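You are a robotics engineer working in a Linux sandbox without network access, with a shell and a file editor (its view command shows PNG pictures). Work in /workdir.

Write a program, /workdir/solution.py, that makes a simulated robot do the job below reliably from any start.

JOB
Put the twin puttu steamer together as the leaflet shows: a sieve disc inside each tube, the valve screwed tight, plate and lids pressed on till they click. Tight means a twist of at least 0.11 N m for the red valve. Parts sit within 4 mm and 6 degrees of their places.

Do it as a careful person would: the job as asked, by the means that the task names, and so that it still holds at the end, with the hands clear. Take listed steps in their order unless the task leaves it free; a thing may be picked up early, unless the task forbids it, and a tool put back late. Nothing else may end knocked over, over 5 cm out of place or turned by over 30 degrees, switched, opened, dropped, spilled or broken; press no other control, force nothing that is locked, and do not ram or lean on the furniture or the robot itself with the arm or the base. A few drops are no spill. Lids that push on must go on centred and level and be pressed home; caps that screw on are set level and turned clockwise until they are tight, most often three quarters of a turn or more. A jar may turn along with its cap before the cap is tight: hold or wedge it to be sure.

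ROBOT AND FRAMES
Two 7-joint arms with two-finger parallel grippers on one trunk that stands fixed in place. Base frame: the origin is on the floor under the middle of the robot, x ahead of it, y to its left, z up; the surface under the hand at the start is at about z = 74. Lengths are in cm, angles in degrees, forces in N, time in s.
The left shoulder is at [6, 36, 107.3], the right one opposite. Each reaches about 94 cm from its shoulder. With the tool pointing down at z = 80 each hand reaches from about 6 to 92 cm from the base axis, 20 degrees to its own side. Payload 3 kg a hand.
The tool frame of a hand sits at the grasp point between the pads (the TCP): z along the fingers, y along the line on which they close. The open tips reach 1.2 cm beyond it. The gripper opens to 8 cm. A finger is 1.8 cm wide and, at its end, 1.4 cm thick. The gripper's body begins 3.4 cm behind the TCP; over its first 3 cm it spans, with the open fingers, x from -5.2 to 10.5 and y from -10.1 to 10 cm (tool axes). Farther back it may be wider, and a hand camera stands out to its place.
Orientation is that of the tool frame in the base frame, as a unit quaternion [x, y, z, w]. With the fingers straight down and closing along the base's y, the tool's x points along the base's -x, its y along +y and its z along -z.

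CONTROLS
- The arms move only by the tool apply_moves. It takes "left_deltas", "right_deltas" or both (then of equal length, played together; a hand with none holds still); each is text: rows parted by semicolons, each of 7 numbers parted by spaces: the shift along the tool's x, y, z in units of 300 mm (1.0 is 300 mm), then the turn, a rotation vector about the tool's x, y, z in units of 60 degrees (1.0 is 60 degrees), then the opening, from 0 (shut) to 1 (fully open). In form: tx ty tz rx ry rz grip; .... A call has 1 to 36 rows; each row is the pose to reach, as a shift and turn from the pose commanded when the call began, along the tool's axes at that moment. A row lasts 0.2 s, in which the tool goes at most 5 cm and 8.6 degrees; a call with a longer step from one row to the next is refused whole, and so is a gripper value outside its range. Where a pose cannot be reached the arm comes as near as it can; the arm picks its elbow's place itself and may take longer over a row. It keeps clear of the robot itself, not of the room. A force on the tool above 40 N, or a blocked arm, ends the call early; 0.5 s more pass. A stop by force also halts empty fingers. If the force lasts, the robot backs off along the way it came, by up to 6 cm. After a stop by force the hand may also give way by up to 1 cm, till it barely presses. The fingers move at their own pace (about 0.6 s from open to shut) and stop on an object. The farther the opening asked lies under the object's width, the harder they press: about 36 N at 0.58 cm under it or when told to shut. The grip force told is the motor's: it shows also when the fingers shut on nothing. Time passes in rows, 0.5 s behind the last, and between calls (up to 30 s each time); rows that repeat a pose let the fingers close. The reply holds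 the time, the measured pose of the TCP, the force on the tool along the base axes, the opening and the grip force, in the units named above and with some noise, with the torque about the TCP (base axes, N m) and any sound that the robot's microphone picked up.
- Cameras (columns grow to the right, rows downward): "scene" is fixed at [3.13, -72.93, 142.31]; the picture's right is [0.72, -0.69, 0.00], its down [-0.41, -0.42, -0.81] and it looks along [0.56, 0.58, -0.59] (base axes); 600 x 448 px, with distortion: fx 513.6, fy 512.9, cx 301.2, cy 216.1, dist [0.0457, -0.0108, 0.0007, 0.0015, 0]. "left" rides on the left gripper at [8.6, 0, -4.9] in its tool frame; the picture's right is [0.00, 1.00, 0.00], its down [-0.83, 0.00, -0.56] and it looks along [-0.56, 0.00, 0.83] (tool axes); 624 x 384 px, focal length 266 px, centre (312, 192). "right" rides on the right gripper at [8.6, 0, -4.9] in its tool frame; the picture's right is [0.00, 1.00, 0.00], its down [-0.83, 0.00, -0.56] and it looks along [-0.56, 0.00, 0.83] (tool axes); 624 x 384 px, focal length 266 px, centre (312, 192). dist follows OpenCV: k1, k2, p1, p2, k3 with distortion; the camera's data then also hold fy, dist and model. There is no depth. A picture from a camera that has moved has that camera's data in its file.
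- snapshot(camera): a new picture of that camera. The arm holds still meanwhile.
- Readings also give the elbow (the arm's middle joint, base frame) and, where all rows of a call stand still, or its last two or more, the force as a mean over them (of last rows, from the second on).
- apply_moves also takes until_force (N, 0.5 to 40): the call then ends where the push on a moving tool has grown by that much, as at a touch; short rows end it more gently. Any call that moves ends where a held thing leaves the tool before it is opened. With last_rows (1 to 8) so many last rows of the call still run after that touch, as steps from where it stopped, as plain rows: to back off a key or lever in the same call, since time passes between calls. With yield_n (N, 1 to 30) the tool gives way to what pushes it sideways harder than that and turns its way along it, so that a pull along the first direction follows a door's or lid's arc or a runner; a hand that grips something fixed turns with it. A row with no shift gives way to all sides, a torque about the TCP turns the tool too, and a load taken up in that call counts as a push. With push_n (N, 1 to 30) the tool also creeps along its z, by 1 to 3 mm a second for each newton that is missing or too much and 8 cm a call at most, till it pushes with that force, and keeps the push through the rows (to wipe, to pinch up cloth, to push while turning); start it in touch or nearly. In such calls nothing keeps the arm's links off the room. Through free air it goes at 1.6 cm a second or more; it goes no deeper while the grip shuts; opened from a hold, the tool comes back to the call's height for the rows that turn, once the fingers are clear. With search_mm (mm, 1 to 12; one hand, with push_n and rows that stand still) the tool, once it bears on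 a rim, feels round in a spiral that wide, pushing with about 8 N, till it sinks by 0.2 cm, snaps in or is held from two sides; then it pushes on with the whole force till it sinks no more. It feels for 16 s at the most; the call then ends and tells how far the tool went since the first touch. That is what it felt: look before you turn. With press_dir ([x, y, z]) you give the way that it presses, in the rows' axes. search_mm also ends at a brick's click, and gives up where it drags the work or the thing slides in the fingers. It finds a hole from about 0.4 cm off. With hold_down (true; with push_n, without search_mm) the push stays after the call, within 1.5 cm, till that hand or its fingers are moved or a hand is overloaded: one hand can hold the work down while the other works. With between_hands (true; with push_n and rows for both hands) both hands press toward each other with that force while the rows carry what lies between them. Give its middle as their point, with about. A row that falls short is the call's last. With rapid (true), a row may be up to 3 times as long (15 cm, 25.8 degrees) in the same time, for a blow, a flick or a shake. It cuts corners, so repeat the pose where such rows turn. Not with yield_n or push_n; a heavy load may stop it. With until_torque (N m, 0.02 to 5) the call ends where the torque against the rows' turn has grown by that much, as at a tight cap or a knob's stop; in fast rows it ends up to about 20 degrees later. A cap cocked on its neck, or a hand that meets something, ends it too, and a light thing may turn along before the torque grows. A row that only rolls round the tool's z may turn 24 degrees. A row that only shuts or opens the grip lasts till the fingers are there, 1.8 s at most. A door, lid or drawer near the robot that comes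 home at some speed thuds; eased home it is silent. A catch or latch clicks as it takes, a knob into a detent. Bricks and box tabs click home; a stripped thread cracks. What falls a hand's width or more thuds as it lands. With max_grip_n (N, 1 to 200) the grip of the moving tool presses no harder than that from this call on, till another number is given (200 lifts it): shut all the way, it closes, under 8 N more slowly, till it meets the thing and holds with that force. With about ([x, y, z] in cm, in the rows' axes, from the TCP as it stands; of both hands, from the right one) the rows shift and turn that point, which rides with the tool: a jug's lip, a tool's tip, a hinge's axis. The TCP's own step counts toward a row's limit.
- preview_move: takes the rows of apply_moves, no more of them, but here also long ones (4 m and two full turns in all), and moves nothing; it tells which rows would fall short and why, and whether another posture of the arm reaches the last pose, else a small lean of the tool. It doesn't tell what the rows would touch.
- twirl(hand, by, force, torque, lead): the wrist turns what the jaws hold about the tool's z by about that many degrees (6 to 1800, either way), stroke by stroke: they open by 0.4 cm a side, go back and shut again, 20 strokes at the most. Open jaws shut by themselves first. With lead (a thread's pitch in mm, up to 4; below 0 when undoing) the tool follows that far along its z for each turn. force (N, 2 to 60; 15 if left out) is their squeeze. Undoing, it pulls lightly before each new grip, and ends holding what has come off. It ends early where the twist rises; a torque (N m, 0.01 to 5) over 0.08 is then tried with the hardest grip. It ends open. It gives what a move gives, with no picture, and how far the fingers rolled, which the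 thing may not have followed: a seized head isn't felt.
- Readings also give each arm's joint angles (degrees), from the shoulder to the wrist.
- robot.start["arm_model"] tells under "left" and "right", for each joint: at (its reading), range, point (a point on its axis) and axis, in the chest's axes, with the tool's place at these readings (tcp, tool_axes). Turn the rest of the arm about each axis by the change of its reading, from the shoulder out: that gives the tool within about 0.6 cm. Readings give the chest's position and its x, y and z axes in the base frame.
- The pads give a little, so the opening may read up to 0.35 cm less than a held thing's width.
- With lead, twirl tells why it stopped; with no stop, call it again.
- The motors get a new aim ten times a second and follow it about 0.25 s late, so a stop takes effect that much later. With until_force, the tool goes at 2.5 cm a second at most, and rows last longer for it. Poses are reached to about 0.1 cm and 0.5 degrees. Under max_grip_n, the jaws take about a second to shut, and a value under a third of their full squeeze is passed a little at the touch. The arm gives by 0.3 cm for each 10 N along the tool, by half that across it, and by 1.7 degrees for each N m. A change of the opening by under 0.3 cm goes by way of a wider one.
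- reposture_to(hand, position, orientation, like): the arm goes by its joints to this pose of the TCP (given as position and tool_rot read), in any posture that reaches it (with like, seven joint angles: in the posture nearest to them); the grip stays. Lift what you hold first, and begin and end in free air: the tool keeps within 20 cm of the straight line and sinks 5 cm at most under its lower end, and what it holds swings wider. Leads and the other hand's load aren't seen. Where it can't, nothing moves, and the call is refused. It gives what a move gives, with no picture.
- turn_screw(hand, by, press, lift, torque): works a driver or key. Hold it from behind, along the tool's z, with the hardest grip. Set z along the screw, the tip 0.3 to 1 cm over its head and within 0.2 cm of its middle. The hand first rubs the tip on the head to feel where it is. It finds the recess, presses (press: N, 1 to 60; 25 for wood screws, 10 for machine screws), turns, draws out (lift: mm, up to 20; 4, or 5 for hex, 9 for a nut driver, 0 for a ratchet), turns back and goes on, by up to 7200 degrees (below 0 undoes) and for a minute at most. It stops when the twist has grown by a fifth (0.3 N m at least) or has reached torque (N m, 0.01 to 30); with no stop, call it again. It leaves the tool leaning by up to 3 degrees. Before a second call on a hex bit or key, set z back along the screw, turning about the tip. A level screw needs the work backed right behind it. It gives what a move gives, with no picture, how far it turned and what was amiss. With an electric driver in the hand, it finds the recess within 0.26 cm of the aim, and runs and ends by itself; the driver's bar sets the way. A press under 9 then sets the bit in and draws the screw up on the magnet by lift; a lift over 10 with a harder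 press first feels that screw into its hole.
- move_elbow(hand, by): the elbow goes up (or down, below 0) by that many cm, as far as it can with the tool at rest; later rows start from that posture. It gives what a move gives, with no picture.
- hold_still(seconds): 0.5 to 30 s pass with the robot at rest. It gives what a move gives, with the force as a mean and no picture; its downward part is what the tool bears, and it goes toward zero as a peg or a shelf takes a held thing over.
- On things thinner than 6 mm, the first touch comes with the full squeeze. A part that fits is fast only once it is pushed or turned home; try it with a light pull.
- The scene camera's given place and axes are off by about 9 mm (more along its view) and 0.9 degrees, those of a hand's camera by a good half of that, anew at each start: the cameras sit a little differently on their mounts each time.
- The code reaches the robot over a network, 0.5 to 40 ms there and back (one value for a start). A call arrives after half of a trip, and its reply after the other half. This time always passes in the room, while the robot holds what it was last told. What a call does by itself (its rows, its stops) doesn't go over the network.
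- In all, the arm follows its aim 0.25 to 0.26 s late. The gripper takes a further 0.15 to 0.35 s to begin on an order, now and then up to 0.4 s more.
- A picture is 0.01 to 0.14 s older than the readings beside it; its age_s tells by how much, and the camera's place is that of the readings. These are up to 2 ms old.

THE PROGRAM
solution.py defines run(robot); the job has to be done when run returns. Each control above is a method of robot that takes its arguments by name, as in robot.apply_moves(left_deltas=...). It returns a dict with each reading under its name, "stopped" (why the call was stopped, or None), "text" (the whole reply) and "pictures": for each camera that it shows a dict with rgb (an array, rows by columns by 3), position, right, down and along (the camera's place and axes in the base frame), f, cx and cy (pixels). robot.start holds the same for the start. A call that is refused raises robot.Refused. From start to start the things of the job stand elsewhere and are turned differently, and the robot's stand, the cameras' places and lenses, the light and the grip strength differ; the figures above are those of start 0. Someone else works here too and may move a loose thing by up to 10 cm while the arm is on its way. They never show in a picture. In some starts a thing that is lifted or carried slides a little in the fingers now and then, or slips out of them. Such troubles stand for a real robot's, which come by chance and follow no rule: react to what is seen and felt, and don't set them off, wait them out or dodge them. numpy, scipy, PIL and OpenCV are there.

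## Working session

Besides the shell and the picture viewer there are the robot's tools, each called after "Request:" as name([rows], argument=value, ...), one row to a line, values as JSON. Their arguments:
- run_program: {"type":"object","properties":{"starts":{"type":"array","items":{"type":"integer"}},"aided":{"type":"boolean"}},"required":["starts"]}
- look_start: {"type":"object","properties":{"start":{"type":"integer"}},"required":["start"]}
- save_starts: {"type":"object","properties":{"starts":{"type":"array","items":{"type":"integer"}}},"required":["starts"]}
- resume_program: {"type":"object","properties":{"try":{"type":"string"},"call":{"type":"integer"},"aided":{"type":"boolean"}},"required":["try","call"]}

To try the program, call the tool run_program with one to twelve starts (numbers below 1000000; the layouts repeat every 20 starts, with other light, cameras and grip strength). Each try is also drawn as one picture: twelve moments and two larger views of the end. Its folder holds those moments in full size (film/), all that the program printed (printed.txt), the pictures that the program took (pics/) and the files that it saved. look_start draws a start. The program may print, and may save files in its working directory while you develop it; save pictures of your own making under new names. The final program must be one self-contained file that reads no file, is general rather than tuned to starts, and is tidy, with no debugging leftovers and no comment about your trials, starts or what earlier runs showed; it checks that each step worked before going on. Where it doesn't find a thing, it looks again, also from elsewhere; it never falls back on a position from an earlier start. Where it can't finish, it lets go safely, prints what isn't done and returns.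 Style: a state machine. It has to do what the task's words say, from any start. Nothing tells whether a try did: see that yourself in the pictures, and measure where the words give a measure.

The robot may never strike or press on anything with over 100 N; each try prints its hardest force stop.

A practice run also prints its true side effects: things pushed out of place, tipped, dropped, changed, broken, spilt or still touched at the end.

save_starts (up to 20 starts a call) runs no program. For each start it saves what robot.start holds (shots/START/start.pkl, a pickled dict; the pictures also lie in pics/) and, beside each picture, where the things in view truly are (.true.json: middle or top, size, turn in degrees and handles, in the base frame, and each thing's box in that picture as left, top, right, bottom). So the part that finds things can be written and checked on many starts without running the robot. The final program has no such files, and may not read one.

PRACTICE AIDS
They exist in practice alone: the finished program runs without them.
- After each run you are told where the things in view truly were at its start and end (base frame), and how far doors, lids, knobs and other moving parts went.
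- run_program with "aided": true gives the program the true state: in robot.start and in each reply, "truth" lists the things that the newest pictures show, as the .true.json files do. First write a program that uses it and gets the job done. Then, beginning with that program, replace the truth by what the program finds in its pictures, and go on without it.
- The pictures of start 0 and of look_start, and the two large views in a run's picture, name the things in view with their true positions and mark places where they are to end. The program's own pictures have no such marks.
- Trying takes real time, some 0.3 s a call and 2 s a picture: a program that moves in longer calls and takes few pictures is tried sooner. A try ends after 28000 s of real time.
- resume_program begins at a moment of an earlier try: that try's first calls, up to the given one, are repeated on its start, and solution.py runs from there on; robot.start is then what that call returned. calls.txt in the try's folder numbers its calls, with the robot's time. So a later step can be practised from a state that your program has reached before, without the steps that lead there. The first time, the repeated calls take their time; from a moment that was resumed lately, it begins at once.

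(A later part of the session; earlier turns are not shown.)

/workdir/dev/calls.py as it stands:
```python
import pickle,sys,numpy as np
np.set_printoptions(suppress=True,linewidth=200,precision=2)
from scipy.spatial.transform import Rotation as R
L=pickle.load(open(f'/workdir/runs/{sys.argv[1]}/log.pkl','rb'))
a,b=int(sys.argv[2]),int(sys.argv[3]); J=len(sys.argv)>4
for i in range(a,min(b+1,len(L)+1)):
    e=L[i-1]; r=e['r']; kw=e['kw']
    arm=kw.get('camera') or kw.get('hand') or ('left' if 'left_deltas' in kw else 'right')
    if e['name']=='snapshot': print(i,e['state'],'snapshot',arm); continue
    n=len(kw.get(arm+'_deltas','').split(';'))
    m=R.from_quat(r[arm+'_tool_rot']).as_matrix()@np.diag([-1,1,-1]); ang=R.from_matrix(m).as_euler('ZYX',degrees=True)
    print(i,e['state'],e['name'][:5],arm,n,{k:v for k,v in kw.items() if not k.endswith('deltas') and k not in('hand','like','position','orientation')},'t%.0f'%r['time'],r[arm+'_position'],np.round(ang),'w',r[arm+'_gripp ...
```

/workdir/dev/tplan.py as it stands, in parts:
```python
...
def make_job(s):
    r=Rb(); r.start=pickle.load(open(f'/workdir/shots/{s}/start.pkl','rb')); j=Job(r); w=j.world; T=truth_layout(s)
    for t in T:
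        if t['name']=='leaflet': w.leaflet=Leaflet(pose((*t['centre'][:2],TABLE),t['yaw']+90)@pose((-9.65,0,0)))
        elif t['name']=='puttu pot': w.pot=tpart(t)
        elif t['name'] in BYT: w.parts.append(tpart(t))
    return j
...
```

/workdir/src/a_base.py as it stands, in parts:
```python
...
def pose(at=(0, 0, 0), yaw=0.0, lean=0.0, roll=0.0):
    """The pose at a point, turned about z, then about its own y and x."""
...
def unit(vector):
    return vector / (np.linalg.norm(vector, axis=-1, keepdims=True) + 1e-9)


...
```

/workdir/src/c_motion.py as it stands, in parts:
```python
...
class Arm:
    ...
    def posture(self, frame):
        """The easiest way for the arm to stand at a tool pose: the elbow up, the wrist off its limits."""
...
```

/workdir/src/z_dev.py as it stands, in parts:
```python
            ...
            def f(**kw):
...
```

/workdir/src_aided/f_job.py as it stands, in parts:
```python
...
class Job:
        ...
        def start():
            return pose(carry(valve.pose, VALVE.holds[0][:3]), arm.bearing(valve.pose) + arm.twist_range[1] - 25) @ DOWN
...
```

Request:
run_program(starts=[76,77,78,79,80,81,83,85], aided=true)

```text
start 76: the program did not end by itself; ended at 325 s after 102 calls; force stops 0; side effects: none; picture: runs/026_start76/film.png
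truly, at the start (base frame, cm): puttu pot middle [64.0, -6.1, 78.7], turned 0.0 degrees; orange gasket middle [73.1, -27.3, 74.8], turned -90.0 degrees; sieve disc middle [71.1, 16.0, 75.8], turned 117.0 degrees; puttu tube middle [37.9, 1.6, 80.7], turned 17.0 degrees; sieve disc middle [36.0, 38.8, 75.8], turned -174.0 degrees; puttu tube middle [54.9, -23.9, 80.7], turned -152.0 degrees; socket plate middle [51.4, 17.9, 75.8], turned 21.0 degrees; red valve middle [71.3, 31.6, 75.3], turned 136.0 degrees; tube lid middle [58.5, -33.4, 75.5], turned 4.0 degrees; tube lid middle [44.6, -31.7, 75.5], turned -180.0 degrees; leaflet middle [90.6, -5.8, 87.3], turned -90.0 degrees
truly, at the end (base frame, cm): puttu pot middle [64.0, -6.1, 78.7], turned 0.0 degrees; orange gasket middle [73.1, -27.3, 74.8], turned -90.0 degrees; sieve disc middle [78.2, 24.8, 75.8], turned 148.0 degrees; puttu tube middle [55.9, 28.7, 77.5], turned 141.0 degrees; sieve disc middle [36.0, 38.8, 75.8], turned -174.0 degrees; puttu tube middle [54.9, -23.9, 80.7], turned -152.0 degrees; socket plate middle [51.4, 17.9, 75.8], turned 21.0 degrees; red valve middle [71.3, 31.6, 75.3], turned 136.0 degrees; tube lid middle [58.5, -33.4, 75.5], turned 4.0 degrees; tube lid middle [44.6, -31.7, 75.5], turned -180.0 degrees; leaflet middle [90.6, -5.8, 87.3], turned -90.0 degrees

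start 77: the program ran to its end; ended at 2091 s after 605 calls; force stops 0; side effects: none; picture: runs/026_start77/film.png
truly, at the start (base frame, cm): puttu pot middle [45.3, -5.9, 78.7], turned 79.0 degrees; orange gasket middle [75.0, -23.6, 74.8], turned -86.0 degrees; sieve disc middle [63.1, -9.6, 75.8], turned -72.0 degrees; puttu tube middle [50.2, -27.7, 80.7], turned -146.0 degrees; sieve disc middle [70.6, 16.7, 75.8], turned 81.0 degrees; puttu tube middle [72.8, 0.6, 80.7], turned -62.0 degrees; socket plate middle [39.3, 19.8, 75.8], turned 84.0 degrees; red valve middle [71.7, 30.7, 75.3], turned -73.0 degrees; tube lid middle [54.0, -43.8, 75.5], turned -104.0 degrees; tube lid middle [68.7, -39.3, 75.5], turned 178.0 degrees
truly, at the end (base frame, cm): puttu pot middle [42.3, -17.2, 78.7], turned 108.0 degrees; orange gasket middle [42.3, -17.2, 83.0], turned -20.0 degrees; sieve disc middle [41.3, -13.5, 85.9], turned 138.0 degrees; puttu tube middle [45.6, -29.8, 76.8], turned -74.0 degrees; sieve disc middle [43.5, -20.9, 85.9], turned -6.0 degrees; puttu tube middle [41.2, -13.6, 90.9], turned -91.0 degrees; socket plate middle [42.3, -17.2, 84.4], turned -73.0 degrees; red valve middle [36.8, -18.9, 85.5], turned -130.0 degrees; tube lid middle [54.0, -43.8, 75.5], turned -104.0 degrees; tube lid middle [68.7, -39.3, 75.5], turned 178.0 degrees

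start 78: the program ran to its end; ended at 2142 s after 642 calls; force stops 0; side effects: none; picture: runs/026_start78/film.png
truly, at the start (base frame, cm): puttu pot middle [43.7, -5.0, 78.7], turned 142.0 degrees; orange gasket middle [69.3, -30.8, 74.7], turned -175.0 degrees; sieve disc middle [40.8, 15.6, 75.8], turned 33.0 degrees; puttu tube middle [65.5, -11.0, 80.7], turned -44.0 degrees; sieve disc middle [69.9, 3.5, 75.8], turned 123.0 degrees; puttu tube middle [48.4, -31.2, 80.7], turned 162.0 degrees; socket plate middle [57.0, 20.0, 75.8], turned -90.0 degrees; red valve middle [62.4, 35.7, 75.3], turned -14.0 degrees; tube lid middle [42.3, -42.2, 75.5], turned 14.0 degrees; tube lid middle [52.4, -45.0, 75.5], turned -147.0 degrees
truly, at the end (base frame, cm): puttu pot middle [43.8, -5.2, 78.7], turned 140.0 degrees; orange gasket middle [43.8, -5.2, 83.0], turned -139.0 degrees; sieve disc middle [40.9, -2.7, 85.9], turned -80.0 degrees; puttu tube middle [40.9, -2.7, 90.8], turned -100.0 degrees; puttu tube middle [46.6, -7.7, 90.8], turned -162.0 degrees; socket plate middle [43.8, -5.2, 84.4], turned -41.0 degrees; red valve middle [40.0, -9.6, 85.4], turned -65.0 degrees; tube lid middle [46.6, -7.7, 98.3], turned 63.0 degrees; tube lid middle [60.0, -24.0, 75.8], turned -157.0 degrees
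solution.py:1032: RuntimeWarning: Mean of empty slice.
  share = max(view.shows(view.samples(part).points).mean() for view in views)
  ret = ret.dtype.type(ret / rcount)

start 79: the program ran to its end; ended at 1228 s after 406 calls; force stops 0; side effects: none; picture: runs/026_start79/film.png
truly, at the start (base frame, cm): puttu pot middle [53.5, 9.4, 78.7], turned -135.0 degrees; orange gasket middle [86.8, -23.7, 74.7], turned 161.0 degrees; sieve disc middle [62.9, 55.6, 75.8], turned -88.0 degrees; puttu tube middle [53.2, -32.1, 80.7], turned -14.0 degrees; sieve disc middle [77.2, 25.2, 75.8], turned 90.0 degrees; puttu tube middle [75.6, 0.5, 80.7], turned 73.0 degrees; socket plate middle [56.4, 35.4, 75.8], turned -86.0 degrees; red valve middle [68.7, 34.3, 75.3], turned 51.0 degrees; tube lid middle [69.2, -26.0, 75.5], turned 176.0 degrees; tube lid middle [52.0, -16.9, 75.5], turned -3.0 degrees
truly, at the end (base frame, cm): puttu pot middle [53.4, 9.4, 78.7], turned -136.0 degrees; orange gasket middle [53.5, 9.4, 83.0], turned 125.0 degrees; puttu tube middle [50.8, 6.8, 90.9], turned 30.0 degrees; puttu tube middle [56.2, 12.1, 90.9], turned -4.0 degrees; socket plate middle [53.4, 9.4, 84.4], turned 44.0 degrees; red valve middle [57.5, 5.2, 85.5], turned 176.0 degrees; tube lid middle [56.2, 12.1, 98.3], turned -154.0 degrees; tube lid middle [50.8, 6.8, 98.3], turned 11.0 degrees

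start 80: the program ran to its end; ended at 937 s after 334 calls; force stops 0; side effects: none; picture: runs/026_start80/film.png
truly, at the start (base frame, cm): puttu pot middle [57.9, -3.6, 78.7], turned 176.0 degrees; orange gasket middle [69.8, -27.9, 74.8], turned -90.0 degrees; sieve disc middle [71.7, 38.9, 75.8], turned -94.0 degrees; puttu tube middle [50.4, -22.9, 80.7], turned -106.0 degrees; sieve disc middle [57.6, 38.2, 75.8], turned 147.0 degrees; puttu tube middle [67.6, -48.1, 80.7], turned -107.0 degrees; socket plate middle [61.4, 20.7, 75.8], turned -63.0 degrees; red valve middle [39.7, 10.1, 75.3], turned 168.0 degrees; tube lid middle [49.6, -35.8, 75.5], turned 179.0 degrees; tube lid middle [52.7, -51.5, 75.5], turned 128.0 degrees; leaflet middle [87.0, -6.3, 87.3], turned -90.0 degrees
truly, at the end (base frame, cm): puttu pot middle [57.8, -3.7, 78.7], turned 174.0 degrees; orange gasket middle [57.8, -3.7, 83.0], turned -93.0 degrees; puttu tube middle [54.0, -3.3, 90.9], turned -85.0 degrees; puttu tube middle [61.6, -4.0, 90.9], turned -83.0 degrees; socket plate middle [57.8, -3.7, 84.4], turned -6.0 degrees; red valve middle [57.2, -9.4, 85.5], turned 175.0 degrees; tube lid middle [54.0, -3.3, 98.3], turned -141.0 degrees; tube lid middle [61.6, -4.0, 98.3], turned 166.0 degrees

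start 81: the program ran to its end; ended at 1316 s after 444 calls; force stops 0; side effects: none; picture: runs/026_start81/film.png
truly, at the start (base frame, cm): puttu pot middle [65.8, -4.5, 78.7], turned -175.0 degrees; orange gasket middle [58.3, -33.8, 74.7], turned 0.0 degrees; sieve disc middle [30.0, 14.0, 75.8], turned 142.0 degrees; puttu tube middle [55.2, -48.2, 80.7], turned 12.0 degrees; sieve disc middle [55.7, 24.5, 75.8], turned -150.0 degrees; puttu tube middle [43.1, -56.3, 80.7], turned 91.0 degrees; socket plate middle [38.6, -4.6, 75.8], turned 90.0 degrees; red valve middle [69.6, 8.9, 75.3], turned 6.0 degrees; tube lid middle [34.3, -26.4, 75.5], turned -142.0 degrees; tube lid middle [63.5, -54.4, 75.5], turned 79.0 degrees; leaflet middle [91.5, -11.3, 87.3], turned -90.0 degrees
truly, at the end (base frame, cm): puttu pot middle [65.7, -4.7, 78.7], turned -177.0 degrees; orange gasket middle [65.7, -4.7, 83.0], turned 19.0 degrees; puttu tube middle [69.4, -4.4, 90.9], turned 49.0 degrees; puttu tube middle [61.8, -4.9, 90.9], turned -75.0 degrees; socket plate middle [65.7, -4.7, 84.4], turned 3.0 degrees; red valve middle [66.0, -10.5, 85.5], turned -32.0 degrees; tube lid middle [61.8, -4.9, 98.3], turned -124.0 degrees; tube lid middle [69.4, -4.4, 98.3], turned 130.0 degrees

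start 83: the program ran to its end; ended at 2133 s after 644 calls; force stops 0; side effects: none; picture: runs/026_start83/film.png
truly, at the start (base frame, cm): puttu pot middle [69.5, 12.5, 78.7], turned 79.0 degrees; orange gasket middle [79.1, -14.1, 74.8], turned -89.0 degrees; sieve disc middle [51.2, 20.7, 75.8], turned 106.0 degrees; puttu tube middle [64.4, -17.4, 80.7], turned -47.0 degrees; sieve disc middle [83.5, 43.8, 75.8], turned -113.0 degrees; puttu tube middle [76.5, -28.0, 80.7], turned -107.0 degrees; socket plate middle [53.3, 38.6, 75.8], turned -170.0 degrees; red valve middle [68.4, 33.0, 75.3], turned -109.0 degrees; tube lid middle [51.2, -23.9, 75.5], turned -74.0 degrees; tube lid middle [52.0, -33.8, 75.5], turned 138.0 degrees
truly, at the end (base frame, cm): puttu pot middle [69.5, 12.6, 78.7], turned 80.0 degrees; orange gasket middle [69.5, 12.5, 83.0], turned -56.0 degrees; puttu tube middle [70.2, 16.3, 90.8], turned 4.0 degrees; puttu tube middle [68.8, 8.8, 90.8], turned -71.0 degrees; socket plate middle [69.5, 12.6, 84.4], turned 80.0 degrees; red valve middle [75.2, 11.6, 85.4], turned -27.0 degrees; tube lid middle [68.8, 8.8, 98.3], turned -84.0 degrees; tube lid middle [70.2, 16.3, 98.3], turned -21.0 degrees

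start 85: the program ran to its end; ended at 1555 s after 503 calls; force stops 0; side effects: none; picture: runs/026_start85/film.png
truly, at the start (base frame, cm): puttu pot middle [61.8, -13.2, 78.7], turned 87.0 degrees; orange gasket middle [82.7, -26.2, 74.8], turned -89.0 degrees; sieve disc middle [77.0, -10.0, 75.8], turned 13.0 degrees; puttu tube middle [51.7, -46.2, 80.7], turned -33.0 degrees; sieve disc middle [82.9, 13.5, 75.8], turned 163.0 degrees; puttu tube middle [86.1, -46.3, 80.7], turned -93.0 degrees; socket plate middle [49.4, 10.9, 75.8], turned -87.0 degrees; red valve middle [76.6, 21.7, 75.3], turned 38.0 degrees; tube lid middle [42.3, -27.2, 75.5], turned 1.0 degrees; tube lid middle [68.8, -31.1, 75.5], turned -4.0 degrees
truly, at the end (base frame, cm): puttu pot middle [61.6, -13.7, 78.7], turned 85.0 degrees; orange gasket middle [61.6, -13.7, 83.0], turned -52.0 degrees; sieve disc middle [62.0, -9.9, 85.9], turned -62.0 degrees; puttu tube middle [39.9, 24.2, 80.7], turned 139.0 degrees; puttu tube middle [61.3, -17.5, 90.9], turned -68.0 degrees; socket plate middle [61.6, -13.7, 84.4], turned -94.0 degrees; red valve middle [55.8, -13.3, 85.5], turned -12.0 degrees; tube lid middle [42.3, -27.2, 75.5], turned 1.0 degrees; tube lid middle [40.0, 0.0, 75.5], turned -34.0 degrees
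```

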